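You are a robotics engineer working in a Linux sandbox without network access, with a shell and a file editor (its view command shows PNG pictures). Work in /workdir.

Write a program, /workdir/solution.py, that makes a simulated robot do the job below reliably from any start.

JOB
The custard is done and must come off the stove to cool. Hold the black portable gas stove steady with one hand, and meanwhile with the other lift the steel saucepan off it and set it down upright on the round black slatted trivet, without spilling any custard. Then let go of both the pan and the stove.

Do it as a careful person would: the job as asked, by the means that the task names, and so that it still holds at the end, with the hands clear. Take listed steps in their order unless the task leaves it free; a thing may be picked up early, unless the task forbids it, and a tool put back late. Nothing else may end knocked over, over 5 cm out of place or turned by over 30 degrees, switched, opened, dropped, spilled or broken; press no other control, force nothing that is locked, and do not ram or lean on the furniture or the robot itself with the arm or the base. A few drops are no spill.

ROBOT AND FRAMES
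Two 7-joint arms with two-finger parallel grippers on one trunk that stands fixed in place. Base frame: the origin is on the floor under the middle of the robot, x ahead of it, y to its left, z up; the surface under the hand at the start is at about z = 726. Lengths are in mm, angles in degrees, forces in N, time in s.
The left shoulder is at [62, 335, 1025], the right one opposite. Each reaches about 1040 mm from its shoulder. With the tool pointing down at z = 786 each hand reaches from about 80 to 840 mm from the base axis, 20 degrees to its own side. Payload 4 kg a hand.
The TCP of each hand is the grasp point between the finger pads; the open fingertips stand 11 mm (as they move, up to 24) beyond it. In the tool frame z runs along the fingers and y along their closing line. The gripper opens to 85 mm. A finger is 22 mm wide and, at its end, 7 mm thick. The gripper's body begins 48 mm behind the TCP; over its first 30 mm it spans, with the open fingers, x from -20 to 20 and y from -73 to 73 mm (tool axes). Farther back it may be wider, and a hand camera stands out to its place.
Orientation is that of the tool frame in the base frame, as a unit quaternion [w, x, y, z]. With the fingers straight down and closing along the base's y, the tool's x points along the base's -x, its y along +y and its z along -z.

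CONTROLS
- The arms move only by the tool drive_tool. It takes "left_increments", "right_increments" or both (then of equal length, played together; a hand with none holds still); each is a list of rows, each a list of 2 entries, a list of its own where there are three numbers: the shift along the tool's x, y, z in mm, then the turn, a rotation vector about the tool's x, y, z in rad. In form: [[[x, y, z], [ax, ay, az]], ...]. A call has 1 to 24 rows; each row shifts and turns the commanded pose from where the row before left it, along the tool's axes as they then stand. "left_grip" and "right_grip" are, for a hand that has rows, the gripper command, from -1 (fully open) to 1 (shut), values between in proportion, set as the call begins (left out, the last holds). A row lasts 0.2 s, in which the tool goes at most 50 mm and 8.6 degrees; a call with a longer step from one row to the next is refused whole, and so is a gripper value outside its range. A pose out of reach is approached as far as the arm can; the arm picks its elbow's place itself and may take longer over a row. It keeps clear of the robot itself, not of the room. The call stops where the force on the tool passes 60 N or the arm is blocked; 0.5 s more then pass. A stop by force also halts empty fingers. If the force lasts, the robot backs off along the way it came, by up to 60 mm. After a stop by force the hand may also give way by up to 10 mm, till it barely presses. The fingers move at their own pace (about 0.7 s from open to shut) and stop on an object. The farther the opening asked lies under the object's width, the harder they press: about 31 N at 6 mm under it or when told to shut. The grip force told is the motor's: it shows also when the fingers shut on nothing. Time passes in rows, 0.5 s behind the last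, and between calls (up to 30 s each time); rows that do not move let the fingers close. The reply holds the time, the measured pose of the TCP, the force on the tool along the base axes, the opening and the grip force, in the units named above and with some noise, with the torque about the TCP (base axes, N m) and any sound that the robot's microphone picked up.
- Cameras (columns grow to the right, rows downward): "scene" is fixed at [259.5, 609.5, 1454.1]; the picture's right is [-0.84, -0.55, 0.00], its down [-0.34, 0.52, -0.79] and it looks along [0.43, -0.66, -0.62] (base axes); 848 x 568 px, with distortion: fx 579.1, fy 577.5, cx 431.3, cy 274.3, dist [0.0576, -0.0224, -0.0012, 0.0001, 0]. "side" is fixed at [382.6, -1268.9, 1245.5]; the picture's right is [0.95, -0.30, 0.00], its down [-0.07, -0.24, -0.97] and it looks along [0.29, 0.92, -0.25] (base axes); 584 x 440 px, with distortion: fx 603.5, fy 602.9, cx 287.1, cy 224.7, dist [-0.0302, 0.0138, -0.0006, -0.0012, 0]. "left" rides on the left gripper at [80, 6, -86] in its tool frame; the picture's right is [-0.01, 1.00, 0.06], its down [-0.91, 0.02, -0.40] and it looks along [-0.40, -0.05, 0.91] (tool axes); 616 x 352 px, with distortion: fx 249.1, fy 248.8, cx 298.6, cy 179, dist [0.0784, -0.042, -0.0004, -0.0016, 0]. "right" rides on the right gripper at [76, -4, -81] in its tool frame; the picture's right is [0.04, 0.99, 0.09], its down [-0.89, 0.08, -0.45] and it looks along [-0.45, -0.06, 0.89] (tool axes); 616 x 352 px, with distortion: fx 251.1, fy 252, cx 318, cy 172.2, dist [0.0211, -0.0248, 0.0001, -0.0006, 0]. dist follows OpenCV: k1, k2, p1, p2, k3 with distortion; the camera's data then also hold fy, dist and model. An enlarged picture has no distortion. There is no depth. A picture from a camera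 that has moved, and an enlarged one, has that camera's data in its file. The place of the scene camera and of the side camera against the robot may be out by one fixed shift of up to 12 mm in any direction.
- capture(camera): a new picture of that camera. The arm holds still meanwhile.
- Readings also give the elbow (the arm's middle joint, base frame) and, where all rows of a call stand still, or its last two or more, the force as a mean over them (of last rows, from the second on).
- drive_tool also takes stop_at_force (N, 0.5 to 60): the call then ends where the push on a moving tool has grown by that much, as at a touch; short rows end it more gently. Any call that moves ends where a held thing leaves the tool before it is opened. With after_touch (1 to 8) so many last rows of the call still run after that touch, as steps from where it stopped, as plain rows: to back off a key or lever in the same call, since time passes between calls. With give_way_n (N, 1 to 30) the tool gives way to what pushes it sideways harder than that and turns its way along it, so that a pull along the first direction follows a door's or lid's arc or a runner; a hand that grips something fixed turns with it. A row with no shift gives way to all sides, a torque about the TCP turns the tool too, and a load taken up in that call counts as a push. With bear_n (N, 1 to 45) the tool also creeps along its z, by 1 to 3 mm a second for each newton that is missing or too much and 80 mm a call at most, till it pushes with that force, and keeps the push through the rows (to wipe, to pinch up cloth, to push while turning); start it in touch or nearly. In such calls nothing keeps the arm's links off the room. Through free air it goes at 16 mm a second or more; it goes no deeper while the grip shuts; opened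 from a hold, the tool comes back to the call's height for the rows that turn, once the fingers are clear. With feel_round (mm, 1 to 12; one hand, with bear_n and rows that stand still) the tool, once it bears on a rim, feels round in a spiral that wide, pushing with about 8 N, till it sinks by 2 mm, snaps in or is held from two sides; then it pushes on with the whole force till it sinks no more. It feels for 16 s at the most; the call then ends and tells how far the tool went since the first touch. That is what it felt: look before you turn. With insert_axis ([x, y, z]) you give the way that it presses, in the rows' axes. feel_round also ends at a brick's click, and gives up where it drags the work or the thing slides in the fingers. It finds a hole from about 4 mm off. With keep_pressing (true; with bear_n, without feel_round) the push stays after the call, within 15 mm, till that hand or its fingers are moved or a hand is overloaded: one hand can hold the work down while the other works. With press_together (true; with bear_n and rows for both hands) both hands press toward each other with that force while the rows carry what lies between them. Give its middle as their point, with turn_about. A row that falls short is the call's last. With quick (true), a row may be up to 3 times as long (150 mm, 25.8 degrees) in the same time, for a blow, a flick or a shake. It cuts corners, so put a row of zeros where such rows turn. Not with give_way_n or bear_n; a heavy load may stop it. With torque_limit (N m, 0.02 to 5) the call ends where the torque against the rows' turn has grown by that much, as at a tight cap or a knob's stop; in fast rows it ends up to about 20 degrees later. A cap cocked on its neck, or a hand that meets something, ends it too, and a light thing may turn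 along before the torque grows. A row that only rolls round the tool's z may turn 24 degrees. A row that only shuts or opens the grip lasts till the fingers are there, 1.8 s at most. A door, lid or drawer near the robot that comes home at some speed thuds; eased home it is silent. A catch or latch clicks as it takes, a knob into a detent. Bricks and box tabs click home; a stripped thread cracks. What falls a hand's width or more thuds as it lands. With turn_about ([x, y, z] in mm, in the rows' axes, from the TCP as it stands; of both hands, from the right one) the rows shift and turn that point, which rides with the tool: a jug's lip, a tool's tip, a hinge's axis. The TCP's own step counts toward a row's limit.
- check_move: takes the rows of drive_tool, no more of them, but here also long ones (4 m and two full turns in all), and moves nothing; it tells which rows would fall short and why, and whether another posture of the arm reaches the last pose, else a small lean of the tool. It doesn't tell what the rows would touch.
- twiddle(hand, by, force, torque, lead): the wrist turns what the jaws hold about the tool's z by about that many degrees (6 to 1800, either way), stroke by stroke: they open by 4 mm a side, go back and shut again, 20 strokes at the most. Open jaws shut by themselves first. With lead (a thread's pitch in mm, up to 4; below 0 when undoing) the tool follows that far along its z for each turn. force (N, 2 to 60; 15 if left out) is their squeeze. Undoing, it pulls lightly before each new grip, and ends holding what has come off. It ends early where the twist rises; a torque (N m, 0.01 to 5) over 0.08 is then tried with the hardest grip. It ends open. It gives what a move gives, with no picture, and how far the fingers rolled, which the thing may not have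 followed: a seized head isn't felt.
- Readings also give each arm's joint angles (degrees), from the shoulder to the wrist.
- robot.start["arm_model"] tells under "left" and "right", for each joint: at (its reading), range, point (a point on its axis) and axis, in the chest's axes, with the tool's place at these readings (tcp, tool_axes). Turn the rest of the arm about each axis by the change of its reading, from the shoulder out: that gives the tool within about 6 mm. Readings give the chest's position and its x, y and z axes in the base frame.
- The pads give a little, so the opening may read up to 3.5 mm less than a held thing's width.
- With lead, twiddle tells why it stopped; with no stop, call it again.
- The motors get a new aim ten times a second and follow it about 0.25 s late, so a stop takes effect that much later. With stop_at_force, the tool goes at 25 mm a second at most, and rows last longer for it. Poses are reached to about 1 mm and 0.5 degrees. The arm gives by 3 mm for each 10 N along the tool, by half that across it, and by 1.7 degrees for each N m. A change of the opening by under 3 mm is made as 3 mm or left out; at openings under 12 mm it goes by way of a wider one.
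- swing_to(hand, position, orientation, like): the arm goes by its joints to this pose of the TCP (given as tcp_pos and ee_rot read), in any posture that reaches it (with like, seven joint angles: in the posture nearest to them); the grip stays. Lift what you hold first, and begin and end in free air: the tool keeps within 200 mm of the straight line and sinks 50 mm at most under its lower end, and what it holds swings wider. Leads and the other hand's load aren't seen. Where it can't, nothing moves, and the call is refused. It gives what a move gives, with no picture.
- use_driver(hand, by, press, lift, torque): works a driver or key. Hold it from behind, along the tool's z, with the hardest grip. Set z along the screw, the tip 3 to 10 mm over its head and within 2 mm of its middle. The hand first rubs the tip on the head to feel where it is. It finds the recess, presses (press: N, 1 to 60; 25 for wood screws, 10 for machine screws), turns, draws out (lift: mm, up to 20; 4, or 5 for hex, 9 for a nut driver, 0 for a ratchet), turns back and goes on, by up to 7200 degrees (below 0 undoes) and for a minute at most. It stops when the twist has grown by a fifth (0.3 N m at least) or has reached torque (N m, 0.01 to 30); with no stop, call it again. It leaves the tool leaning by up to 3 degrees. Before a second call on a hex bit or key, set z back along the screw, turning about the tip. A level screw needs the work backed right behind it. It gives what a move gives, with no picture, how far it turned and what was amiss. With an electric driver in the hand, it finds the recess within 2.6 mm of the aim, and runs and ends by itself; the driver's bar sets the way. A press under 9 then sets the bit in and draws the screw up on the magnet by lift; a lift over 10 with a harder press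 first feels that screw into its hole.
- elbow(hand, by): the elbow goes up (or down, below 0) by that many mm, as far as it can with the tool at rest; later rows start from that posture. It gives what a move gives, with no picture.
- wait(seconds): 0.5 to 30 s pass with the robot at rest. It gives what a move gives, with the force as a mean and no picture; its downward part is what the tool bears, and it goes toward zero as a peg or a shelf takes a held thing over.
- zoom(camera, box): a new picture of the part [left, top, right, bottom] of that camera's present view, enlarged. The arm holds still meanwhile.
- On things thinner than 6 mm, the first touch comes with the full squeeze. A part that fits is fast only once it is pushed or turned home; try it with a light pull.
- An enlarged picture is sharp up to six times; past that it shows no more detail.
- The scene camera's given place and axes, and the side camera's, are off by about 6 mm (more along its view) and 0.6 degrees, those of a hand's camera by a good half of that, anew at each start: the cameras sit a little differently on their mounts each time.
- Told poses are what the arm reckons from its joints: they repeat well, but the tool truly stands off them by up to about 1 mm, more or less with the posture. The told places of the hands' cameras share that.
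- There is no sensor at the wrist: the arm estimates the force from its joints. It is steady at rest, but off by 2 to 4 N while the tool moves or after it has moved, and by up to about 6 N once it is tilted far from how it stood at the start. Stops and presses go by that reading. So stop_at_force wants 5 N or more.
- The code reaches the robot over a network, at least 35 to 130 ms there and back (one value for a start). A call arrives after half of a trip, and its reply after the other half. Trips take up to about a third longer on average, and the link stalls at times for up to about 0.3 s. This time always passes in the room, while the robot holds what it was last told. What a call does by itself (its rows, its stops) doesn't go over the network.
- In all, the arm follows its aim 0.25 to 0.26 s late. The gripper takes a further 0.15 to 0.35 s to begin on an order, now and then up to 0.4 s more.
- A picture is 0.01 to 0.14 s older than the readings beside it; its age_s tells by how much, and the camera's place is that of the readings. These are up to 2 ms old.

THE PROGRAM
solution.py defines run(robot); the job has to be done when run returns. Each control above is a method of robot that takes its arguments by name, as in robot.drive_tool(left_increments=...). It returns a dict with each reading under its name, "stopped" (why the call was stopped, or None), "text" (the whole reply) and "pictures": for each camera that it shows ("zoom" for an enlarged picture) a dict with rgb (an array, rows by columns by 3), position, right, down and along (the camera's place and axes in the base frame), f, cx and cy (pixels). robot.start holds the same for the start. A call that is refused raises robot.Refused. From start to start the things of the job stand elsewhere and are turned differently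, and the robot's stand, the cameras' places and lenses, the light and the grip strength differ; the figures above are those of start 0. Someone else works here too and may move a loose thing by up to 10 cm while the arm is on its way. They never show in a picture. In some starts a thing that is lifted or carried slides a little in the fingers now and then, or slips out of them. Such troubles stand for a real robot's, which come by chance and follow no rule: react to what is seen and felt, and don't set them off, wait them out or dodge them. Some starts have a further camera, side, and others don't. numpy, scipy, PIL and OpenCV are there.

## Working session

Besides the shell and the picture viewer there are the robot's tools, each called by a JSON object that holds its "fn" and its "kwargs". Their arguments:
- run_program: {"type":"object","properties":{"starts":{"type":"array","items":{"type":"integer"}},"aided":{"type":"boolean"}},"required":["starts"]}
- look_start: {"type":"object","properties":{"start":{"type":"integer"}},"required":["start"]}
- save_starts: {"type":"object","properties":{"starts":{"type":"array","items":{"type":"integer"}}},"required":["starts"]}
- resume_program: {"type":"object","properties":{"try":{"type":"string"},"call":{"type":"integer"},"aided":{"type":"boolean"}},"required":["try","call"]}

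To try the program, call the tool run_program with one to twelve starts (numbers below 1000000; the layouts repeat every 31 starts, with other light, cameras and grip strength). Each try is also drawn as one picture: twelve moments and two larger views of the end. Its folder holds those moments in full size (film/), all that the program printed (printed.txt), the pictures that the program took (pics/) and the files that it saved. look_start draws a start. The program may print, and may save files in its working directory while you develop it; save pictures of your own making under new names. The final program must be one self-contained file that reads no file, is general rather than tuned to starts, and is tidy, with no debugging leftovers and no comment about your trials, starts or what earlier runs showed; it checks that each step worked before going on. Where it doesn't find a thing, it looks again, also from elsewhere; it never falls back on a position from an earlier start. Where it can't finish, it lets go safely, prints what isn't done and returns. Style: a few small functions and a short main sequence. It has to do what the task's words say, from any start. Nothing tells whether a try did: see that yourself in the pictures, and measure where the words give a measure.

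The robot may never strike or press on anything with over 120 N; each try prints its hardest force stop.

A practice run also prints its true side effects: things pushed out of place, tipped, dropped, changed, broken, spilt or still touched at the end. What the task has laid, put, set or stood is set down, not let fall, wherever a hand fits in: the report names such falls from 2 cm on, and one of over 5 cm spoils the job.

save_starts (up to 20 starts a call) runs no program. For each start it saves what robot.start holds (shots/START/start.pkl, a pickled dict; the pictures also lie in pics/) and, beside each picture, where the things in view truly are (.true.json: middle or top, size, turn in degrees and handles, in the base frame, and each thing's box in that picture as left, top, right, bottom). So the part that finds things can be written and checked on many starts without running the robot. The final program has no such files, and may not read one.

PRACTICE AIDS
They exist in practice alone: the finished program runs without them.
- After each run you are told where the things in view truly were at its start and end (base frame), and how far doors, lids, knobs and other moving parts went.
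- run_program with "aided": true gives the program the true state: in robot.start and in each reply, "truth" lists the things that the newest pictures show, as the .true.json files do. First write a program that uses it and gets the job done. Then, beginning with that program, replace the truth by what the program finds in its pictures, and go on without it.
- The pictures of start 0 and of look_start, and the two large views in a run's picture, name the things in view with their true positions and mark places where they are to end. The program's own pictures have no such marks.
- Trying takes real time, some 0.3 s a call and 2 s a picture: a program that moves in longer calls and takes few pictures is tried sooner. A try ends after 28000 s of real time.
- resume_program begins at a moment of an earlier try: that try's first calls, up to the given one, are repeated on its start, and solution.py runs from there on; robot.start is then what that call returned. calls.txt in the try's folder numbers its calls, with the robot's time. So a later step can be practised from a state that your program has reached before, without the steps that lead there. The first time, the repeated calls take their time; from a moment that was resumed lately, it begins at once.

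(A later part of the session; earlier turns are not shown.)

{"fn": "run_program", "kwargs": {"starts": [0,1,2,3,5,6,8,9,13,14,18,19], "aided": true}}

```text
start 0: the program ran to its end; ended at 31 s after 15 calls; force stops 0; side effects: none; picture: runs/008_start0/film.png
truly, at the start (base frame, mm): portable gas stove middle [770.0, -266.0, 773.0], turned -84.0 degrees; saucepan middle [792.0, -147.0, 885.0], turned 76.0 degrees; trivet top [690.0, 260.0, 743.0], turned -141.0 degrees; cartridge lever middle [627.0, -362.0, 789.0], slid to 0.0 (shut 0.0, open 23.0)
truly, at the end (base frame, mm): portable gas stove middle [770.0, -266.0, 773.0], turned -84.0 degrees; saucepan middle [792.0, -147.0, 885.0], turned 76.0 degrees; trivet top [690.0, 260.0, 743.0], turned -141.0 degrees; pan support tray middle [773.0, -233.0, 814.0], turned -84.0 degrees; saucepan lid middle [1040.0, 36.0, 747.0], turned -120.0 degrees; cartridge lever middle [627.0, -362.0, 789.0], slid to 0.0 (shut 0.0, open 23.0); trivet middle [690.0, 260.0, 735.0], turned -141.0 degrees; gas cartridge middle [785.0, -398.0, 773.0], turned 96.0 degrees; gas knob middle [638.0, -414.0, 767.0], turned to 0.0 degrees (shut 0.0, open 160.0); cartridge lid middle [791.0, -411.0, 803.0], turned to -0.0 degrees (shut 0.0, open 100.0); ramekin middle [1092.0, -121.0, 750.0], turned -35.0 degrees; dial middle [1040.0, 199.0, 772.0], turned to 0.0 degrees (shut 0.0, open 355.0); ramekin middle [1091.0, -226.0, 750.0], turned -35.0 degrees; kitchen timer middle [1040.0, 199.0, 743.0], turned -145.0 degrees; wooden spoon middle [879.0, 297.0, 734.0], turned 68.0 degrees
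truly, parts that move: cartridge lever slides from 0 (shut) to 23 (open) mm: 0 at the start, 0 to 0 on the way, 0 at the end; gas knob turns from 0 (shut) to 160 (open) degrees: 0 at the start, 0 to 0 on the way, 0 at the end; cartridge lid turns from 0 (shut) to 100 (open) degrees: -0 at the start, -0 to -0 on the way, -0 at the end; dial turns from 0 (shut) to 355 (open) degrees: 0 at the start, 0 to 0 on the way, 0 at the end

start 1: the program ran to its end; ended at 26 s after 15 calls; force stops 0; side effects: none; picture: runs/008_start1/film.png
truly, at the start (base frame, mm): portable gas stove middle [825.0, -137.0, 765.0], turned -83.0 degrees; saucepan middle [841.0, -33.0, 877.0], turned 80.0 degrees; trivet top [480.0, 514.0, 735.0], turned 112.0 degrees; whisk middle [474.0, -520.0, 737.0], turned -90.0 degrees; spoon rest middle [613.0, -566.0, 732.0], turned -121.0 degrees; lid middle [717.0, 442.0, 938.0], turned -47.0 degrees; bag of plain flour middle [658.0, 251.0, 812.0], turned -117.0 degrees
truly, at the end (base frame, mm): portable gas stove middle [825.0, -137.0, 765.0], turned -83.0 degrees; saucepan middle [841.0, -33.0, 877.0], turned 80.0 degrees; trivet top [480.0, 514.0, 735.0], turned 112.0 degrees; pan support tray middle [827.0, -104.0, 806.0], turned -83.0 degrees; bag of plain flour middle [658.0, 251.0, 812.0], turned -117.0 degrees; cartridge lever middle [684.0, -236.0, 782.0], slid to 0.0 (shut 0.0, open 23.0); saucepan lid middle [1046.0, 202.0, 739.0], turned -73.0 degrees; ramekin middle [1104.0, 34.0, 740.0], turned 25.0 degrees; gas cartridge middle [843.0, -269.0, 765.0], turned 97.0 degrees; cartridge lid middle [849.0, -282.0, 795.0], turned to -0.0 degrees (shut 0.0, open 100.0); ramekin middle [1077.0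, -107.0, 740.0], turned -29.0 degrees; gas knob middle [696.0, -288.0, 759.0], turned to 0.0 degrees (shut 0.0, open 160.0); lid middle [717.0, 442.0, 938.0], turned -47.0 degrees; milk carton middle [717.0, 443.0, 829.0], turned -47.0 degrees; wooden spoon middle [824.0, 410.0, 726.0], turned 80.0 degrees
truly, parts that move: cartridge lever slides from 0 (shut) to 23 (open) mm: 0 at the start, 0 to 0 on the way, 0 at the end; gas knob turns from 0 (shut) to 160 (open) degrees: 0 at the start, 0 to 0 on the way, 0 at the end; cartridge lid turns from 0 (shut) to 100 (open) degrees: -0 at the start, -0 to -0 on the way, -0 at the end

start 2: the program ran to its end; ended at 28 s after 15 calls; force stops 0; side effects: none; picture: runs/008_start2/film.png
truly, at the start (base frame, mm): portable gas stove middle [821.0, -140.0, 742.0], turned -98.0 degrees; saucepan middle [847.0, -54.0, 851.0], turned 27.0 degrees; trivet top [506.0, 309.0, 712.0], turned -26.0 degrees; trivet middle [506.0, 309.0, 704.0], turned -26.0 degrees; cartridge lever middle [663.0, -198.0, 757.0], slid to 0.0 (shut 0.0, open 22.0); gas knob middle [661.0, -250.0, 735.0], turned to 0.0 degrees (shut 0.0, open 160.0)
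truly, at the end (base frame, mm): portable gas stove middle [821.0, -140.0, 742.0], turned -98.0 degrees; saucepan middle [847.0, -54.0, 851.0], turned 27.0 degrees; trivet top [506.0, 309.0, 712.0], turned -26.0 degrees; pan support tray middle [831.0, -110.0, 781.0], turned -98.0 degrees; saucepan lid middle [1051.0, 137.0, 716.0], turned -90.0 degrees; ramekin middle [1093.0, -46.0, 718.0], turned 48.0 degrees; ramekin middle [1109.0, -166.0, 718.0], turned -28.0 degrees; gas cartridge middle [804.0, -269.0, 742.0], turned 82.0 degrees; cartridge lid middle [807.0, -282.0, 771.0], turned to -0.0 degrees (shut 0.0, open 100.0); cartridge lever middle [663.0, -198.0, 757.0], slid to 0.0 (shut 0.0, open 22.0); dial middle [1030.0, 329.0, 737.0], turned to 0.0 degrees (shut 0.0, open 355.0); kitchen timer middle [1030.0, 329.0, 711.0], turned -30.0 degrees; gas knob middle [661.0, -250.0, 735.0], turned to 0.0 degrees (shut 0.0, open 160.0); ramekin middle [1078.0, -273.0, 718.0], turned -30.0 degrees; wooden spoon middle [799.0, 378.0, 703.0], turned 55.0 degrees
truly, parts that move: cartridge lever slides from 0 (shut) to 22 (open) mm: 0 at the start, 0 to 0 on the way, 0 at the end; gas knob turns from 0 (shut) to 160 (open) degrees: 0 at the start, 0 to 0 on the way, 0 at the end; cartridge lid turns from 0 (shut) to 100 (open) degrees: -0 at the start, -0 to -0 on the way, -0 at the end; dial turns from 0 (shut) to 355 (open) degrees: 0 at the start, 0 to 0 on the way, 0 at the end

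start 3: the program ran to its end; ended at 27 s after 15 calls; force stops 0; side effects: none; picture: runs/008_start3/film.png
truly, at the start (base frame, mm): portable gas stove middle [796.0, -63.0, 769.0], turned -88.0 degrees; saucepan middle [821.0, 37.0, 880.0], turned 75.0 degrees; trivet top [453.0, 507.0, 740.0], turned 145.0 degrees; lid middle [655.0, 452.0, 811.0], turned 52.0 degrees; whisk middle [472.0, -549.0, 742.0], turned -86.0 degrees; bag of plain flour middle [546.0, -847.0, 815.0], turned 137.0 degrees; vanilla jar middle [655.0, 452.0, 770.0], turned 52.0 degrees; spoon rest middle [636.0, -512.0, 737.0], turned -114.0 degrees; trivet middle [453.0, 507.0, 731.0], turned 145.0 degrees
truly, at the end (base frame, mm): portable gas stove middle [796.0, -63.0, 769.0], turned -88.0 degrees; saucepan middle [821.0, 37.0, 880.0], turned 75.0 degrees; trivet top [453.0, 507.0, 740.0], turned 145.0 degrees; pan support tray middle [801.0, -31.0, 809.0], turned -88.0 degrees; saucepan lid middle [969.0, 298.0, 744.0], turned -109.0 degrees; cartridge lever middle [648.0, -147.0, 785.0], slid to 0.0 (shut 0.0, open 23.0); ramekin middle [1066.0, 44.0, 745.0], turned 20.0 degrees; gas cartridge middle [801.0, -195.0, 769.0], turned 92.0 degrees; cartridge lid middle [807.0, -207.0, 798.0], turned to -0.0 degrees (shut 0.0, open 100.0); wooden spoon middle [717.0, 416.0, 730.0], turned 43.0 degrees; lid middle [655.0, 452.0, 811.0], turned 52.0 degrees; gas knob middle [655.0, -199.0, 763.0], turned to 0.0 degrees (shut 0.0, open 160.0); vanilla jar middle [655.0, 452.0, 770.0], turned 52.0 degrees; ramekin middle [1079.0, -71.0, 745.0], turned 19.0 degrees; dial middle [1027.0, 445.0, 765.0], turned to 0.0 degrees (shut 0.0, open 355.0); kitchen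 timer middle [1027.0, 445.0, 738.0], turned -80.0 degrees
truly, parts that move: cartridge lever slides from 0 (shut) to 23 (open) mm: 0 at the start, 0 to 0 on the way, 0 at the end; gas knob turns from 0 (shut) to 160 (open) degrees: 0 at the start, 0 to 0 on the way, 0 at the end; cartridge lid turns from 0 (shut) to 100 (open) degrees: -0 at the start, -0 to -0 on the way, -0 at the end; dial turns from 0 (shut) to 355 (open) degrees: 0 at the start, 0 to 0 on the way, 0 at the end

start 5: the program ran to its end; ended at 28 s after 15 calls; force stops 0; side effects: none; picture: runs/008_start5/film.png
truly, at the start (base frame, mm): portable gas stove middle [748.0, -151.0, 754.0], turned -108.0 degrees; saucepan middle [804.0, -66.0, 863.0], turned 55.0 degrees; trivet top [571.0, 110.0, 725.0], turned 62.0 degrees; cartridge lever middle [583.0, -182.0, 770.0], slid to 0.0 (shut 0.0, open 22.0); gas knob middle [573.0, -232.0, 748.0], turned to 0.0 degrees (shut 0.0, open 160.0); cartridge lid middle [710.0, -288.0, 783.0], turned to -0.0 degrees (shut 0.0, open 100.0); gas cartridge middle [710.0, -275.0, 754.0], turned 72.0 degrees; pan support tray middle [763.0, -123.0, 794.0], turned -108.0 degrees; trivet middle [571.0, 110.0, 717.0], turned 62.0 degrees
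truly, at the end (base frame, mm): portable gas stove middle [748.0, -151.0, 754.0], turned -108.0 degrees; saucepan middle [804.0, -66.0, 863.0], turned 55.0 degrees; trivet top [571.0, 110.0, 725.0], turned 62.0 degrees; pan support tray middle [763.0, -123.0, 794.0], turned -108.0 degrees; trivet middle [571.0, 110.0, 717.0], turned 62.0 degrees; saucepan lid middle [1046.0, 112.0, 729.0], turned -20.0 degrees; cartridge lever middle [583.0, -182.0, 770.0], slid to 0.0 (shut 0.0, open 22.0); wooden spoon middle [770.0, 290.0, 716.0], turned 99.0 degrees; ramekin middle [1032.0, -145.0, 730.0], turned -58.0 degrees; gas cartridge middle [710.0, -275.0, 754.0], turned 72.0 degrees; cartridge lid middle [710.0, -288.0, 783.0], turned to -0.0 degrees (shut 0.0, open 100.0); gas knob middle [573.0, -232.0, 748.0], turned to 0.0 degrees (shut 0.0, open 160.0); dial middle [1032.0, 295.0, 753.0], turned to 0.0 degrees (shut 0.0, open 355.0); kitchen timer middle [1032.0, 295.0, 725.0], turned -94.0 degrees; ramekin middle [1026.0, -251.0, 730.0], turned -3.0 degrees; kitchen scale tare button middle [964.0, 369.0, 726.0], slid to -0.0 (shut 0.0, open 2.0)
truly, parts that move: cartridge lever slides from 0 (shut) to 22 (open) mm: 0 at the start, 0 to 0 on the way, 0 at the end; gas knob turns from 0 (shut) to 160 (open) degrees: 0 at the start, 0 to 0 on the way, 0 at the end; cartridge lid turns from 0 (shut) to 100 (open) degrees: -0 at the start, -0 to -0 on the way, -0 at the end; dial turns from 0 (shut) to 355 (open) degrees: 0 at the start, 0 to 0 on the way, 0 at the end; kitchen scale tare button slides from 0 (shut) to 2 (open) mm: -0 at the start, -0 to -0 on the way, -0 at the end

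start 6: the program ran to its end; ended at 31 s after 15 calls; force stops 0; side effects: none; picture: runs/008_start6/film.png
truly, at the start (base frame, mm): portable gas stove middle [767.0, -267.0, 783.0], turned -106.0 degrees; saucepan middle [824.0, -176.0, 897.0], turned 57.0 degrees; trivet top [487.0, 80.0, 752.0], turned -157.0 degrees; cartridge lever middle [594.0, -303.0, 799.0], slid to 0.0 (shut 0.0, open 23.0); trivet middle [487.0, 80.0, 743.0], turned -157.0 degrees; gas knob middle [585.0, -356.0, 776.0], turned to 0.0 degrees (shut 0.0, open 160.0); lid middle [703.0, 78.0, 827.0], turned 25.0 degrees; vanilla jar middle [703.0, 78.0, 783.0], turned 25.0 degrees; cartridge lid middle [731.0, -412.0, 813.0], turned to -0.0 degrees (shut 0.0, open 100.0); pan support tray middle [782.0, -237.0, 824.0], turned -106.0 degrees; gas cartridge middle [730.0, -398.0, 783.0], turned 74.0 degrees
truly, at the end (base frame, mm): portable gas stove middle [767.0, -267.0, 783.0], turned -106.0 degrees; saucepan middle [824.0, -176.0, 897.0], turned 57.0 degrees; trivet top [487.0, 80.0, 752.0], turned -157.0 degrees; pan support tray middle [782.0, -237.0, 824.0], turned -106.0 degrees; lid middle [703.0, 78.0, 827.0], turned 25.0 degrees; vanilla jar middle [703.0, 78.0, 783.0], turned 25.0 degrees; saucepan lid middle [1033.0, 88.0, 756.0], turned -54.0 degrees; ramekin middle [1077.0, -181.0, 759.0], turned -33.0 degrees; cartridge lever middle [594.0, -303.0, 799.0], slid to 0.0 (shut 0.0, open 23.0); cartridge lid middle [731.0, -412.0, 813.0], turned to -0.0 degrees (shut 0.0, open 100.0); gas cartridge middle [730.0, -398.0, 783.0], turned 74.0 degrees; gas knob middle [585.0, -356.0, 776.0], turned to 0.0 degrees (shut 0.0, open 160.0);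 ramekin middle [1107.0, -288.0, 759.0], turned -3.0 degrees; trivet middle [487.0, 80.0, 743.0], turned -157.0 degrees
truly, parts that move: cartridge lever slides from 0 (shut) to 23 (open) mm: 0 at the start, 0 to 0 on the way, 0 at the end; gas knob turns from 0 (shut) to 160 (open) degrees: 0 at the start, 0 to 0 on the way, 0 at the end; cartridge lid turns from 0 (shut) to 100 (open) degrees: -0 at the start, -0 to -0 on the way, -0 at the end

start 8: the program ran to its end; ended at 31 s after 15 calls; force stops 0; side effects: none; picture: runs/008_start8/film.png
truly, at the start (base frame, mm): portable gas stove middle [705.0, -254.0, 768.0], turned -115.0 degrees; saucepan middle [774.0, -175.0, 878.0], turned 48.0 degrees; trivet top [635.0, 270.0, 738.0], turned -69.0 degrees; cartridge lever middle [535.0, -262.0, 784.0], slid to 0.0 (shut 0.0, open 23.0); gas knob middle [518.0, -311.0, 761.0], turned to 0.0 degrees (shut 0.0, open 160.0); cartridge lid middle [649.0, -387.0, 797.0], turned to -0.0 degrees (shut 0.0, open 100.0); pan support tray middle [724.0, -227.0, 807.0], turned -115.0 degrees; gas cartridge middle [650.0, -373.0, 768.0], turned 65.0 degrees
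truly, at the end (base frame, mm): portable gas stove middle [705.0, -254.0, 768.0], turned -115.0 degrees; saucepan middle [774.0, -175.0, 878.0], turned 48.0 degrees; trivet top [635.0, 270.0, 738.0], turned -69.0 degrees; lid middle [793.0, 77.0, 810.0], turned -77.0 degrees; pan support tray middle [724.0, -227.0, 807.0], turned -115.0 degrees; cinnamon jar middle [793.0, 77.0, 768.0], turned -77.0 degrees; saucepan lid middle [956.0, 76.0, 742.0], turned -34.0 degrees; ramekin middle [1069.0, -90.0, 742.0], turned -21.0 degrees; ramekin middle [1026.0, -233.0, 742.0], turned -36.0 degrees; cartridge lever middle [535.0, -262.0, 784.0], slid to 0.0 (shut 0.0, open 23.0); cartridge lid middle [649.0, -387.0, 797.0], turned to -0.0 degrees (shut 0.0, open 100.0); gas cartridge middle [650.0, -373.0, 768.0], turned 65.0 degrees; gas knob middle [518.0, -311.0, 761.0], turned to 0.0 degrees (shut 0.0, open 160.0); ramekin middle [1053.0, -337.0, 742.0], turned -66.0 degrees; trivet middle [635.0, 270.0, 730.0], turned -69.0 degrees; dial middle [1006.0, 260.0, 768.0], turned to 0.0 degrees (shut 0.0, open 355.0)
truly, parts that move: cartridge lever slides from 0 (shut) to 23 (open) mm: 0 at the start, 0 to 0 on the way, 0 at the end; gas knob turns from 0 (shut) to 160 (open) degrees: 0 at the start, 0 to 0 on the way, 0 at the end; cartridge lid turns from 0 (shut) to 100 (open) degrees: -0 at the start, -0 to -0 on the way, -0 at the end; dial turns from 0 (shut) to 355 (open) degrees: 0 at the start, 0 to 0 on the way, 0 at the end

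start 9: the program ran to its end; ended at 25 s after 13 calls; force stops 0; side effects: none; picture: runs/008_start9/film.png
truly, at the start (base frame, mm): portable gas stove middle [787.0, -60.0, 751.0], turned -90.0 degrees; saucepan middle [801.0, 15.0, 860.0], turned 45.0 degrees; trivet top [422.0, 444.0, 721.0], turned 40.0 degrees; lid middle [638.0, 230.0, 920.0], turned 79.0 degrees; milk carton middle [638.0, 230.0, 813.0], turned 79.0 degrees; whisk middle [437.0, -502.0, 723.0], turned -91.0 degrees; spoon rest middle [594.0, -506.0, 718.0], turned -110.0 degrees; trivet middle [422.0, 444.0, 713.0], turned 40.0 degrees; dip dish middle [640.0, -688.0, 719.0], turned -128.0 degrees; lid middle [725.0, 503.0, 827.0], turned -124.0 degrees; washing-up liquid middle [783.0, 251.0, 809.0], turned -150.0 degrees
truly, at the end (base frame, mm): portable gas stove middle [787.0, -60.0, 751.0], turned -90.0 degrees; saucepan middle [801.0, 15.0, 860.0], turned 45.0 degrees; trivet top [422.0, 444.0, 721.0], turned 40.0 degrees; lid middle [638.0, 230.0, 920.0], turned 79.0 degrees; washing-up liquid middle [783.0, 251.0, 809.0], turned -150.0 degrees; pan support tray middle [793.0, -29.0, 790.0], turned -90.0 degrees; milk carton middle [638.0, 230.0, 813.0], turned 79.0 degrees; cartridge lever middle [639.0, -141.0, 767.0], slid to 0.0 (shut 0.0, open 22.0); gas knob middle [645.0, -192.0, 744.0], turned to 0.0 degrees (shut 0.0, open 160.0); saucepan lid middle [1043.0, 208.0, 725.0], turned -100.0 degrees; cartridge lid middle [794.0, -203.0, 780.0], turned to -0.0 degrees (shut 0.0, open 100.0); gas cartridge middle [789.0, -191.0, 751.0], turned 90.0 degrees; ramekin middle [1084.0, -15.0, 725.0], turned 1.0 degrees; dial middle [1025.0,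 399.0, 751.0], turned to 0.0 degrees (shut 0.0, open 355.0)
truly, parts that move: cartridge lever slides from 0 (shut) to 22 (open) mm: 0 at the start, 0 to 0 on the way, 0 at the end; gas knob turns from 0 (shut) to 160 (open) degrees: 0 at the start, 0 to 0 on the way, 0 at the end; cartridge lid turns from 0 (shut) to 100 (open) degrees: -0 at the start, -0 to -0 on the way, -0 at the end; dial turns from 0 (shut) to 355 (open) degrees: 0 at the start, 0 to 0 on the way, 0 at the end

start 13: the program ran to its end; ended at 30 s after 15 calls; force stops 0; side effects: none; picture: runs/008_start13/film.png
truly, at the start (base frame, mm): portable gas stove middle [788.0, -274.0, 755.0], turned -77.0 degrees; saucepan middle [793.0, -172.0, 864.0], turned 86.0 degrees; trivet top [505.0, 173.0, 726.0], turned 93.0 degrees; trivet middle [505.0, 173.0, 717.0], turned 93.0 degrees; cartridge lever middle [661.0, -385.0, 771.0], slid to 0.0 (shut 0.0, open 22.0); pan support tray middle [787.0, -242.0, 794.0], turned -77.0 degrees; gas knob middle [677.0, -434.0, 749.0], turned to 0.0 degrees (shut 0.0, open 160.0); lid middle [765.0, 79.0, 797.0], turned 39.0 degrees; vanilla jar middle [765.0, 79.0, 755.0], turned 39.0 degrees
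truly, at the end (base frame, mm): portable gas stove middle [788.0, -274.0, 755.0], turned -77.0 degrees; saucepan middle [793.0, -172.0, 864.0], turned 86.0 degrees; trivet top [505.0, 173.0, 726.0], turned 93.0 degrees; lid middle [765.0, 79.0, 797.0], turned 39.0 degrees; pan support tray middle [787.0, -242.0, 794.0], turned -77.0 degrees; vanilla jar middle [765.0, 79.0, 755.0], turned 39.0 degrees; cartridge lever middle [661.0, -385.0, 771.0], slid to 0.0 (shut 0.0, open 22.0); gas cartridge middle [818.0, -401.0, 755.0], turned 103.0 degrees; cartridge lid middle [826.0, -412.0, 784.0], turned to -0.0 degrees (shut 0.0, open 100.0); saucepan lid middle [1010.0, 54.0, 730.0], turned -63.0 degrees; gas knob middle [677.0, -434.0, 749.0], turned to 0.0 degrees (shut 0.0, open 160.0); ramekin middle [1073.0, -140.0, 732.0], turned -58.0 degrees; trivet middle [505.0, 173.0, 717.0], turned 93.0 degrees; ramekin middle [1094.0, -286.0, 732.0], turned -35.0 degrees
truly, parts that move: cartridge lever slides from 0 (shut) to 22 (open) mm: 0 at the start, 0 to 0 on the way, 0 at the end; gas knob turns from 0 (shut) to 160 (open) degrees: 0 at the start, 0 to 0 on the way, 0 at the end; cartridge lid turns from 0 (shut) to 100 (open) degrees: -0 at the start, -0 to -0 on the way, -0 at the end

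start 14: the program ran to its end; ended at 29 s after 15 calls; force stops 0; side effects: none; picture: runs/008_start14/film.png
truly, at the start (base frame, mm): portable gas stove middle [766.0, -164.0, 788.0], turned -91.0 degrees; saucepan middle [796.0, -62.0, 902.0], turned 72.0 degrees; trivet top [391.0, 367.0, 758.0], turned 74.0 degrees; cartridge lever middle [611.0, -244.0, 805.0], slid to 0.0 (shut 0.0, open 23.0); gas knob middle [616.0, -298.0, 782.0], turned to 0.0 degrees (shut 0.0, open 160.0); pan support tray middle [773.0, -131.0, 829.0], turned -91.0 degrees
truly, at the end (base frame, mm): portable gas stove middle [766.0, -164.0, 788.0], turned -91.0 degrees; saucepan middle [796.0, -62.0, 902.0], turned 72.0 degrees; trivet top [391.0, 367.0, 758.0], turned 74.0 degrees; pan support tray middle [773.0, -131.0, 829.0], turned -91.0 degrees; bag of plain flour middle [882.0, 247.0, 836.0], turned -77.0 degrees; cartridge lever middle [611.0, -244.0, 805.0], slid to 0.0 (shut 0.0, open 23.0); mug middle [632.0, 318.0, 787.0], turned -116.0 degrees; saucepan lid middle [1045.0, 172.0, 762.0], turned -53.0 degrees; ramekin middle [1070.0, -59.0, 762.0], turned 35.0 degrees; gas cartridge middle [766.0, -299.0, 788.0], turned 89.0 degrees; cartridge lid middle [771.0, -312.0, 818.0], turned to -0.0 degrees (shut 0.0, open 100.0); gas knob middle [616.0, -298.0, 782.0], turned to 0.0 degrees (shut 0.0, open 160.0); wooden spoon middle [799.0, 372.0, 748.0], turned 79.0 degrees; ramekin middle [1068.0, -224.0, 762.0], turned -31.0 degrees
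truly, parts that move: cartridge lever slides from 0 (shut) to 23 (open) mm: 0 at the start, 0 to 0 on the way, 0 at the end; gas knob turns from 0 (shut) to 160 (open) degrees: 0 at the start, 0 to 0 on the way, 0 at the end; cartridge lid turns from 0 (shut) to 100 (open) degrees: -0 at the start, -0 to -0 on the way, -0 at the end

start 18: the program ran to its end; ended at 31 s after 15 calls; force stops 0; side effects: none; picture: runs/008_start18/film.png
truly, at the start (base frame, mm): portable gas stove middle [757.0, -310.0, 779.0], turned -114.0 degrees; saucepan middle [825.0, -229.0, 892.0], turned 48.0 degrees; trivet top [470.0, 203.0, 749.0], turned 87.0 degrees; cartridge lever middle [583.0, -321.0, 795.0], slid to 0.0 (shut 0.0, open 23.0); gas knob middle [567.0, -371.0, 772.0], turned to 0.0 degrees (shut 0.0, open 160.0); caster sugar bag middle [616.0, 14.0, 802.0], turned 116.0 degrees; trivet middle [470.0, 203.0, 740.0], turned 87.0 degrees; cartridge lid middle [702.0, -447.0, 809.0], turned to -0.0 degrees (shut 0.0, open 100.0); gas cartridge middle [702.0, -433.0, 779.0], turned 66.0 degrees; pan support tray middle [776.0, -283.0, 820.0], turned -114.0 degrees; whisk middle [399.0, -655.0, 751.0], turned -98.0 degrees
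truly, at the end (base frame, mm): portable gas stove middle [757.0, -310.0, 779.0], turned -114.0 degrees; saucepan middle [825.0, -229.0, 892.0], turned 48.0 degrees; trivet top [470.0, 203.0, 749.0], turned 87.0 degrees; pan support tray middle [776.0, -283.0, 820.0], turned -114.0 degrees; caster sugar bag middle [616.0, 14.0, 802.0], turned 116.0 degrees; ramekin middle [1097.0, -194.0, 754.0], turned -5.0 degrees; saucepan lid middle [1087.0, -20.0, 753.0], turned -93.0 degrees; cartridge lever middle [583.0, -321.0, 795.0], slid to 0.0 (shut 0.0, open 23.0); cartridge lid middle [702.0, -447.0, 809.0], turned to -0.0 degrees (shut 0.0, open 100.0); gas cartridge middle [702.0, -433.0, 779.0], turned 66.0 degrees; ramekin middle [1118.0, -312.0, 754.0], turned -64.0 degrees; gas knob middle [567.0, -371.0, 772.0], turned to 0.0 degrees (shut 0.0, open 160.0); dial middle [1113.0, 144.0, 775.0], turned to 0.0 degrees (shut 0.0, open 355.0); ramekin middle [1055.0, -438.0, 754.0], turned -85.0 degrees; wooden spoon middle [919.0, 222.0, 739.0], turned 121.0 degrees; kitchen timer middle [1113.0, 144.0, 747.0], turned -112.0 degrees
truly, parts that move: cartridge lever slides from 0 (shut) to 23 (open) mm: 0 at the start, 0 to 0 on the way, 0 at the end; gas knob turns from 0 (shut) to 160 (open) degrees: 0 at the start, 0 to 0 on the way, 0 at the end; cartridge lid turns from 0 (shut) to 100 (open) degrees: -0 at the start, -0 to -0 on the way, -0 at the end; dial turns from 0 (shut) to 355 (open) degrees: 0 at the start, 0 to 0 on the way, 0 at the end

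start 19: the program ran to its end; ended at 30 s after 15 calls; force stops 0; side effects: none; picture: runs/008_start19/film.png
truly, at the start (base frame, mm): portable gas stove middle [854.0, -175.0, 764.0], turned -72.0 degrees; saucepan middle [865.0, -81.0, 875.0], turned 84.0 degrees; trivet top [703.0, 251.0, 735.0], turned 110.0 degrees
truly, at the end (base frame, mm): portable gas stove middle [854.0, -175.0, 764.0], turned -72.0 degrees; saucepan middle [865.0, -81.0, 875.0], turned 84.0 degrees; trivet top [703.0, 251.0, 735.0], turned 110.0 degrees; pan support tray middle [850.0, -143.0, 804.0], turned -72.0 degrees; trivet middle [703.0, 251.0, 726.0], turned 110.0 degrees; cartridge lever middle [736.0, -297.0, 780.0], slid to 0.0 (shut 0.0, open 22.0); saucepan lid middle [1030.0, 193.0, 739.0], turned -26.0 degrees; gas cartridge middle [896.0, -300.0, 764.0], turned 108.0 degrees; cartridge lid middle [904.0, -310.0, 793.0], turned to -0.0 degrees (shut 0.0, open 100.0); ramekin middle [1098.0, -102.0, 738.0], turned -41.0 degrees; ramekin middle [1129.0, 45.0, 738.0], turned 38.0 degrees; gas knob middle [757.0, -345.0, 758.0], turned to 0.0 degrees (shut 0.0, open 160.0); ramekin middle [1157.0, -208.0, 738.0], turned -55.0 degrees
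truly, parts that move: cartridge lever slides from 0 (shut) to 22 (open) mm: 0 at the start, 0 to 0 on the way, 0 at the end; gas knob turns from 0 (shut) to 160 (open) degrees: 0 at the start, 0 to 0 on the way, 0 at the end; cartridge lid turns from 0 (shut) to 100 (open) degrees: -0 at the start, -0 to -0 on the way, -0 at the end
```

```bash
cd /workdir && ls && cat lib0.py && cat e1.py && cat e2.py && cat srs.py && cat mont.py && cat reach.py | head -40
```

```text
e1.py
e2.py
lib0.py
mont.py
pics
reach.py
runs
shots
solution.py
srs.py
start0
summ.py
tq.py
v
zm.py
import numpy as np, cv2, pickle
from scipy.spatial.transform import Rotation as Rot
UP=np.array([0,0,1.])
def unit(v): v=np.asarray(v,float); return v/np.linalg.norm(v)
def heading(a,e=0): a,e=np.radians([a,e]); return np.array([np.cos(a)*np.cos(e),np.sin(a)*np.cos(e),np.sin(e)])
def frame_zx(z,x):
    z=unit(z); y=unit(np.cross(z,x)); return np.column_stack([np.cross(y,z),y,z])
class Kin:
    def __init__(s,start,hand):
        m=start['arm_model'][hand]; C=np.array(start['chest axes']).T; o=np.array(start['chest position'])
        s.q0=np.array(m['at']); s.lim=np.array(m['range']); s.pts=np.array(m['point'])@C.T+o
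        s.ax=np.array(m['axis'])@C.T; s.ax/=np.linalg.norm(s.ax,axis=1)[:,None]; s.tcp=C@np.array(m['tcp'])+o; s.R=C@np.array(m['tool_axes']).T
    def fk(s,q):
        Rs=Rot.from_rotvec(s.ax*np.radians(np.asarray(q)-s.q0)[:,None]).as_matrix()
        R=np.eye(3); t=np.zeros(3); P=[];A=[]
        for i in range(7):
            P.append(R@s.pts[i]+t); A.append(R@s.ax[i])
            t=t+R@(s.pts[i]-Rs[i]@s.pts[i]); R=R@Rs[i]
        return R@s.tcp+t,R@s.R,np.array(P),np.array(A)
    def ik(s,p,R,q,n=60,m=3):
        q=np.array(q,float)
        for _ in range(n):
            tp,tR,P,A=s.fk(q)
            e=np.r_[p-tp,300*Rot.from_matrix(R@tR.T).as_rotvec()]
            if np.linalg.norm(e)<0.3: break
            J=np.vstack([np.cross(A,tp-P).T,300*A.T])
            d=np.degrees(J.T@np.linalg.solve(J@J.T+400*np.eye(6),e))
            q=np.clip(q+d*min(1,20/np.abs(d).max()),s.lim[:,0]+m,s.lim[:,1]-m)
        return q,np.linalg.norm(e)
class Bot:
    def __init__(s,robot): s.r=robot; s.o=robot.start; s.aim={h:s.pose(h) for h in ('left','right')}
    def pose(s,h):
        w,x,y,z=s.o[h+'_ee_rot']; return np.array(s.o[h+'_tcp_pos']),Rot.from_quat([x,y,z,w]).as_matrix()
    def rows(s,h,p,R=None,v=40,w=7):
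        p0,R0=s.aim[h]; R=R0 if R is None else R; s.aim[h]=(np.array(p,float),R)
        rv=Rot.from_matrix(R0.T@R).as_rotvec(); d=np.asarray(p)-p0
        n=int(max(1,np.ceil(np.linalg.norm(d)/v),np.ceil(np.degrees(np.linalg.norm(rv))/w)))
        return [[((R0@Rot.from_rotvec(rv*i/n).as_matrix()).T@d/n).tolist(),(rv/n).tolist()] for i in range(n)]
    def move(s,h,p,R=None,v=40,w=7,grip=None,**k):
        rows=s.rows(h,p,R,v,w)
        if grip is not None: k[h+'_grip']=grip
        for i in range(0,len(rows),24):
            s.o=s.r.drive_tool(**{h+'_increments':rows[i:i+24]},**k)
            if s.o['stopped']: s.aim[h]=s.pose(h); break
        s.log(h,'move to %s'%np.round(p))
    def grip(s,h,g,n=1,**k):
        s.o=s.r.drive_tool(**{h+'_increments':[[[0,0,0],[0,0,0]]]*n,h+'_grip':g},**k); s.log(h,'grip %s'%g)
    def swing(s,h,p,R,like=None):
        x,y,z,w=Rot.from_matrix(R).as_quat()
        k={} if like is None else {'like':[float(a) for a in like]}
        s.o=s.r.swing_to(hand=h,position=[float(a) for a in p],orientation=[w,x,y,z],**k); s.aim[h]=(np.array(p,float),R); s.log(h,'swing')
    def log(s,h,t):
        o=s.o; print(t,h,'t',o['time'],'stop',o['stopped'],'p',o[h+'_tcp_pos'],'r',o[h+'_ee_rot'],'F',o[h+'_wrist_force'],'T',o[h+'_torque'],'op',o[h+'_opening'],o[h+'_finger_force'],'q',np.round(o[h+'_joint angles']))
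    def zoomat(s,cam,c,r,p=None):
        p=p or s.r.start['pictures'][cam]
        d=np.array(c)-p['position']; z=d@p['along']; u=p['cx']+p['f']*(d@p['right'])/z; v=p['cy']+p['f']*(d@p['down'])/z; h=r*p['f']/z
        H,W=p['rgb'].shape[:2]
        o=s.r.zoom(camera=cam,box=[int(max(0,u-h*W/H)),int(max(0,v-h)),int(min(W,u+h*W/H)),int(min(H,v+h))])
        for t in o.get('truth',[]):
            if t['name']=='saucepan': print('   TRUTH',t)
        return o
def truth(o):
    T={}
    for t in o['truth']: T.setdefault(t['name'],{}).update(t)
    return T
def torques(k,q,load=None,W=0,mg=1.05):
    tp,tR,P,A=k.fk(q)
    ends=np.vstack([P,tp])
    fr=[0.57,0.473,0.56,0.362,0.60,0.27,-0.22]; ms=[1.377,1.164,1.164,0.93,0.678,0.678,0.5]
    C=[ends[i]+fr[i]*(ends[i+1]-ends[i]) for i in range(7)]+[ends[6]+0.4*(tp-ends[6])]
    w=[m*9.81 for m in ms]+[mg*9.81]
    if load is not None: C.append(np.array(load,float)); w.append(W)
    C=np.array(C); w=np.array(w)
    return np.array([np.cross((C[i:]-P[i])/1000,-UP*w[i:,None]).sum(0)@A[i] for i in range(7)])
np.set_printoptions(precision=1,suppress=True,linewidth=200)
def fork(h,th,pitch=0):
    a=heading(h,8); n=heading(h,98); z=heading(h-90); th=np.radians(th)
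    return Rot.from_rotvec(a*np.radians(pitch)).as_matrix()@frame_zx(z,-a*np.cos(th)+n*np.sin(th))
def run(robot):
    b=Bot(robot); T=truth(robot.start); P=T['saucepan']
    h=P['yaw']; u=heading(h); c=np.array(P['centre'])-u*(P['size'][0]-P['size'][1])/2
    a=heading(h,8)
    H=np.array(P['handles'][0]); r0=(H-c)@u
    g=H+a*(138-r0)
    pitch=5
    R=fork(h,58,pitch); R0=fork(h,45,pitch); z=R[:,2]
    k=Kin(robot.start,'left')
    off=R.T@(c-g)
    def log(h,t):
        o=b.o; q=o['left_joint angles']; p,R=b.pose('left')
        print(t[:6].ljust(6),'BLK' if o['stopped'] else '   ',p-g,'F',o['left_wrist_force'],'Tz %.2f'%(np.array(o['left_torque'])@R[:,2]),'op',o['left_opening'],o['left_finger_force'],'q',np.round(q).astype(int),'t2 %.1f %.1f'%(torques(k,q)[1],torques(k,q,p+R@off,13)[1]))
    b.log=log
    pre=g-z*60
    q,e=k.ik(pre+UP*100,R0,[-10,95,-100,90,0,-50,-135]); print(q,e)
    q2,e2=k.ik(pre+UP*100,R0,[-10,95,-100,90,0,-50,135]); print(q2,e2)
    b.swing('left',pre+UP*100,R0,like=q if e<e2 else q2)
    b.move('left',pre,R0,grip=1-2*72/85)
    b.move('left',g+z*0,R0,v=15,stop_at_force=12)
    b.zoomat('side',g,110);b.zoomat('scene',g,110); robot.capture(camera='left')
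    b.move('left',g,R,w=4)
    b.grip('left',1-2*46/85)
    rad=unit((g-k.pts[1])*[1,1,0])
    for d in range(0,130,15):
        b.move('left',g+UP*14-rad*d,R,v=4)
        if b.pose('left')[0][2]>g[2]+10 and d>40: break
    b.zoomat('side',g,150)
    b.move('left',g+UP*40-rad*(d+30),R,v=5)
    b.move('left',g+UP*100-rad*(d+60),R,v=8)
    b.zoomat('side',b.pose('left')[0],150);b.zoomat('scene',b.pose('left')[0],150); robot.capture(camera='left')
    b.move('left',g+UP*80-rad*(d+60),R,v=5)
    b.o=robot.wait(seconds=10); b.log('left','wait')
    b.zoomat('side',b.pose('left')[0],150)
    print(' '*1500)
def ray_px(p,X):
    d=np.array(X)-p['position']; x,y,z=d@p['right'],d@p['down'],d@p['along']
    if p.get('model')=='fisheye':
        r=np.hypot(x,y); t=np.arctan2(r,z); s=t*(1+p['dist'][0]*t*t)/r
    else: s=1/z
    return np.array([p['cx']+p['f']*x*s,p['cy']+p['f']*y*s])
def run(robot):
    b=Bot(robot); T=truth(robot.start); P=T['saucepan']; b.log=lambda h,t:None
    h=P['yaw']; u=heading(h); c=np.array(P['centre'])-u*(P['size'][0]-P['size'][1])/2; c[2]+=40
    out={'start':robot.start,'T':T}
    def look(hand,cam,az,pitch):
        R=frame_zx(heading(az,-pitch),heading(az,90-pitch)); p=np.array(cam)-R@[80,0,-85]
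        k=Kin(robot.start,hand); q,e=k.ik(p,R,[0,25,0,70,0,45,0])
        b.swing(hand,p,R,like=q)
        o=robot.capture(camera=hand)
        for t in o['truth']: T.setdefault(t['name'],{}).update(t)
        return o['pictures'][hand]
    def zoom(cam,p,X,r):
        uv=ray_px(p,X); hh=r*p['f']/np.linalg.norm(X-p['position']); H,W=p['rgb'].shape[:2]
        o=robot.zoom(camera=cam,box=[int(max(0,uv[0]-hh*W/H)),int(max(0,uv[1]-hh)),int(min(W,uv[0]+hh*W/H)),int(min(H,uv[1]+hh))])
        for t in o['truth']: T.setdefault(t['name'],{}).update(t)
        return o['pictures']['zoom']
    out['A']=look('left',[470,360,1290],0,62)
    out['Az']=zoom('left',out['A'],np.array([560,300,720]),300)
    out['C0']=look('right',[610,-240,1290],0,52)
    out['S']=robot.capture(camera='scene')['pictures']['scene']
    out['C']=look('right',c+[-160,-170,330],0,58)
    out['Cz']=zoom('right',out['C'],c+[-10,0,-60],215)
    out['B']=look('left',c+[-110,200,330],-20,50)
    out['Bz']=zoom('left',out['B'],c+[30,40,0],185)
    a=heading(h,8); H=np.array(P['handles'][0]); g=H
    n=heading(h,98); th=np.radians(45); R=frame_zx(heading(h-90),-a*np.cos(th)+n*np.sin(th))
    k=Kin(robot.start,'left'); p=g-R[:,2]*55+UP*130; q,e=k.ik(p,R,[20,50,0,90,0,-50,40]); b.swing('left',p,R,like=q)
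    if abs(h-45)>1:
        b.move('left',p-UP*125,R)
        out['D']=robot.capture(camera='left')['pictures']['left']
    pickle.dump(out,open('views.pkl','wb'))
from reach import *
np.set_printoptions(precision=1,suppress=True,linewidth=200)
def Ry(a): return Rot.from_rotvec(np.outer(a,[0,1,0])).as_matrix()
def Rz(a): return Rot.from_rotvec(np.outer(a,[0,0,1])).as_matrix()
def srs(sh,p,R,sw,flip=False):
    sw=np.radians(np.atleast_1d(sw)); w=p-309.5*R[:,2]; d=w-sh; L=np.linalg.norm(d); d/=L
    if L>733: return None
    a=(L*L+420.8**2-314.4**2)/(2*L); r=np.sqrt(420.8**2-a*a)
    left=unit(np.cross(UP,d)); up=np.cross(d,left)
    e=a*d+r*(np.outer(np.cos(sw),up)+np.outer(np.sin(sw),left))
    q1=-np.arctan2(e[:,1],e[:,0]); q2=np.arccos(e[:,2]/420.8); M=Rz(-q1)@Ry(q2)
    f=np.einsum('nji,nj->ni',M,d*L-e)/314.4
    q3=np.arctan2(f[:,1],f[:,0]); q4=np.arccos(f[:,2]); M=M@Rz(q3)@Ry(q4)
    W=M.transpose(0,2,1)@R@np.diag([-1,-1,1]); s=1 if flip else -1
    q6=s*np.arccos(W[:,2,2]); q5=np.arctan2(s*W[:,1,2],s*W[:,0,2]); q7=np.arctan2(s*W[:,2,1],-s*W[:,2,0])
    return np.degrees(np.column_stack([q1,q2,q3,q4,q5,q6,q7]))
def fork(h,th,pitch=0):
    a=heading(h,8); n=heading(h,98); z=heading(h-90); th=np.radians(th)
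    return Rot.from_rotvec(a*np.radians(pitch)).as_matrix()@frame_zx(z,-a*np.cos(th)+n*np.sin(th))
if __name__=='__main__':
  sh=np.array([60,330,1024.8])
  for s in (0,1,2,6,9,12,13,17,18,19):
    d,T=load(s); k=Kin(d,'left'); P=T['saucepan']; h=P['yaw']; u=heading(h); c=np.array(P['centre'])-u*(P['size'][0]-P['size'][1])/2
    for r in (138,185):
      out=[]
      for hh in (h,60,75,90,105,120):
        g=c+heading(hh)*r; g[2]=P['handles'][0][2]+(r-155)*.14; R=fork(hh,58,3)
        o=[]
        for sws in (range(0,111,10),range(-110,1,10)):
            Q=srs(sh,g,R,list(sws))
            if Q is None: o.append('--'); continue
            ts=[]
            for q in Q:
                q,e=k.ik(g,R,q); t=torques(k,q,c,13); ts.append((t[1] if e<1 else 99,abs(t[4])))
            i=np.argmin([t[0] for t in ts]); o.append('%.1f(%d,%.1f)'%(ts[i][0],list(sws)[i],ts[i][1]) if sws[0]==0 else '%.1f'%ts[i][0])
        out.append('%d: '%hh+' '.join(o))
      print(s,r,' | '.join(out))
import cv2,numpy as np,sys
def montage(ims,cols,w,h):
    out=[]
    for name,im in ims:
        s=min(w/im.shape[1],h/im.shape[0])
        r=cv2.resize(im,None,fx=s,fy=s,interpolation=cv2.INTER_AREA if s<1 else cv2.INTER_CUBIC)
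        c=np.zeros((h,w,3),np.uint8); c[:r.shape[0],:r.shape[1]]=r[:h,:w]
        cv2.putText(c,str(name),(5,20),0,0.6,(0,255,255),2); out.append(c)
    while len(out)%cols: out.append(np.zeros((h,w,3),np.uint8))
    return np.vstack([np.hstack(out[i:i+cols]) for i in range(0,len(out),cols)])
if __name__=='__main__':
    cam=sys.argv[1]; ss=sys.argv[3:]
    cv2.imwrite(sys.argv[2],montage([(s,cv2.imread(f'shots/{s}/pics/000_{cam}.png')) for s in ss],3,660,440))
from lib0 import *
import json,glob
def load(s):
    d=pickle.load(open(f'shots/{s}/start.pkl','rb')); T={}
    for f in glob.glob(f'shots/{s}/pics/*.true.json'):
        for t in json.load(open(f))['things']: T.setdefault(t['name'],{}).update(t)
    return d,T
if __name__=='__main__':
  for s in range(20):
    d,T=load(s); P=T['saucepan']; S=T['portable gas stove']
    u=heading(P['yaw']); c=np.array(P['centre'])-u*(P['size'][0]-P['size'][1])/2
    su=heading(S['yaw']); sv=heading(S['yaw']+90); dd=c-S['centre']
    g=c+u*115; g[2]=P['handles'][0][2]-4
    sh=np.array([60,330,1025])
    tv=T['trivet'].get('top',T['trivet'].get('centre'))
    print(s,'rim c',c[:2].round(),'on stove',round(dd@su),round(dd@sv),'h',P['yaw'],'rel',P['yaw']-S['yaw'],'table',S['foot_top_z'][0],'k',round(P['size'][1]/165,3),'wrist dist',[int(np.linalg.norm(g-310*heading(P['yaw']-a)-sh)) for a in (70,90,110,130,150,180)],'trivet',tv[:2],int(np.linalg.norm(np.array(tv[:2])-sh[:2])))
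  k=Kin(d,'left'); print(k.fk(np.zeros(7)))
```

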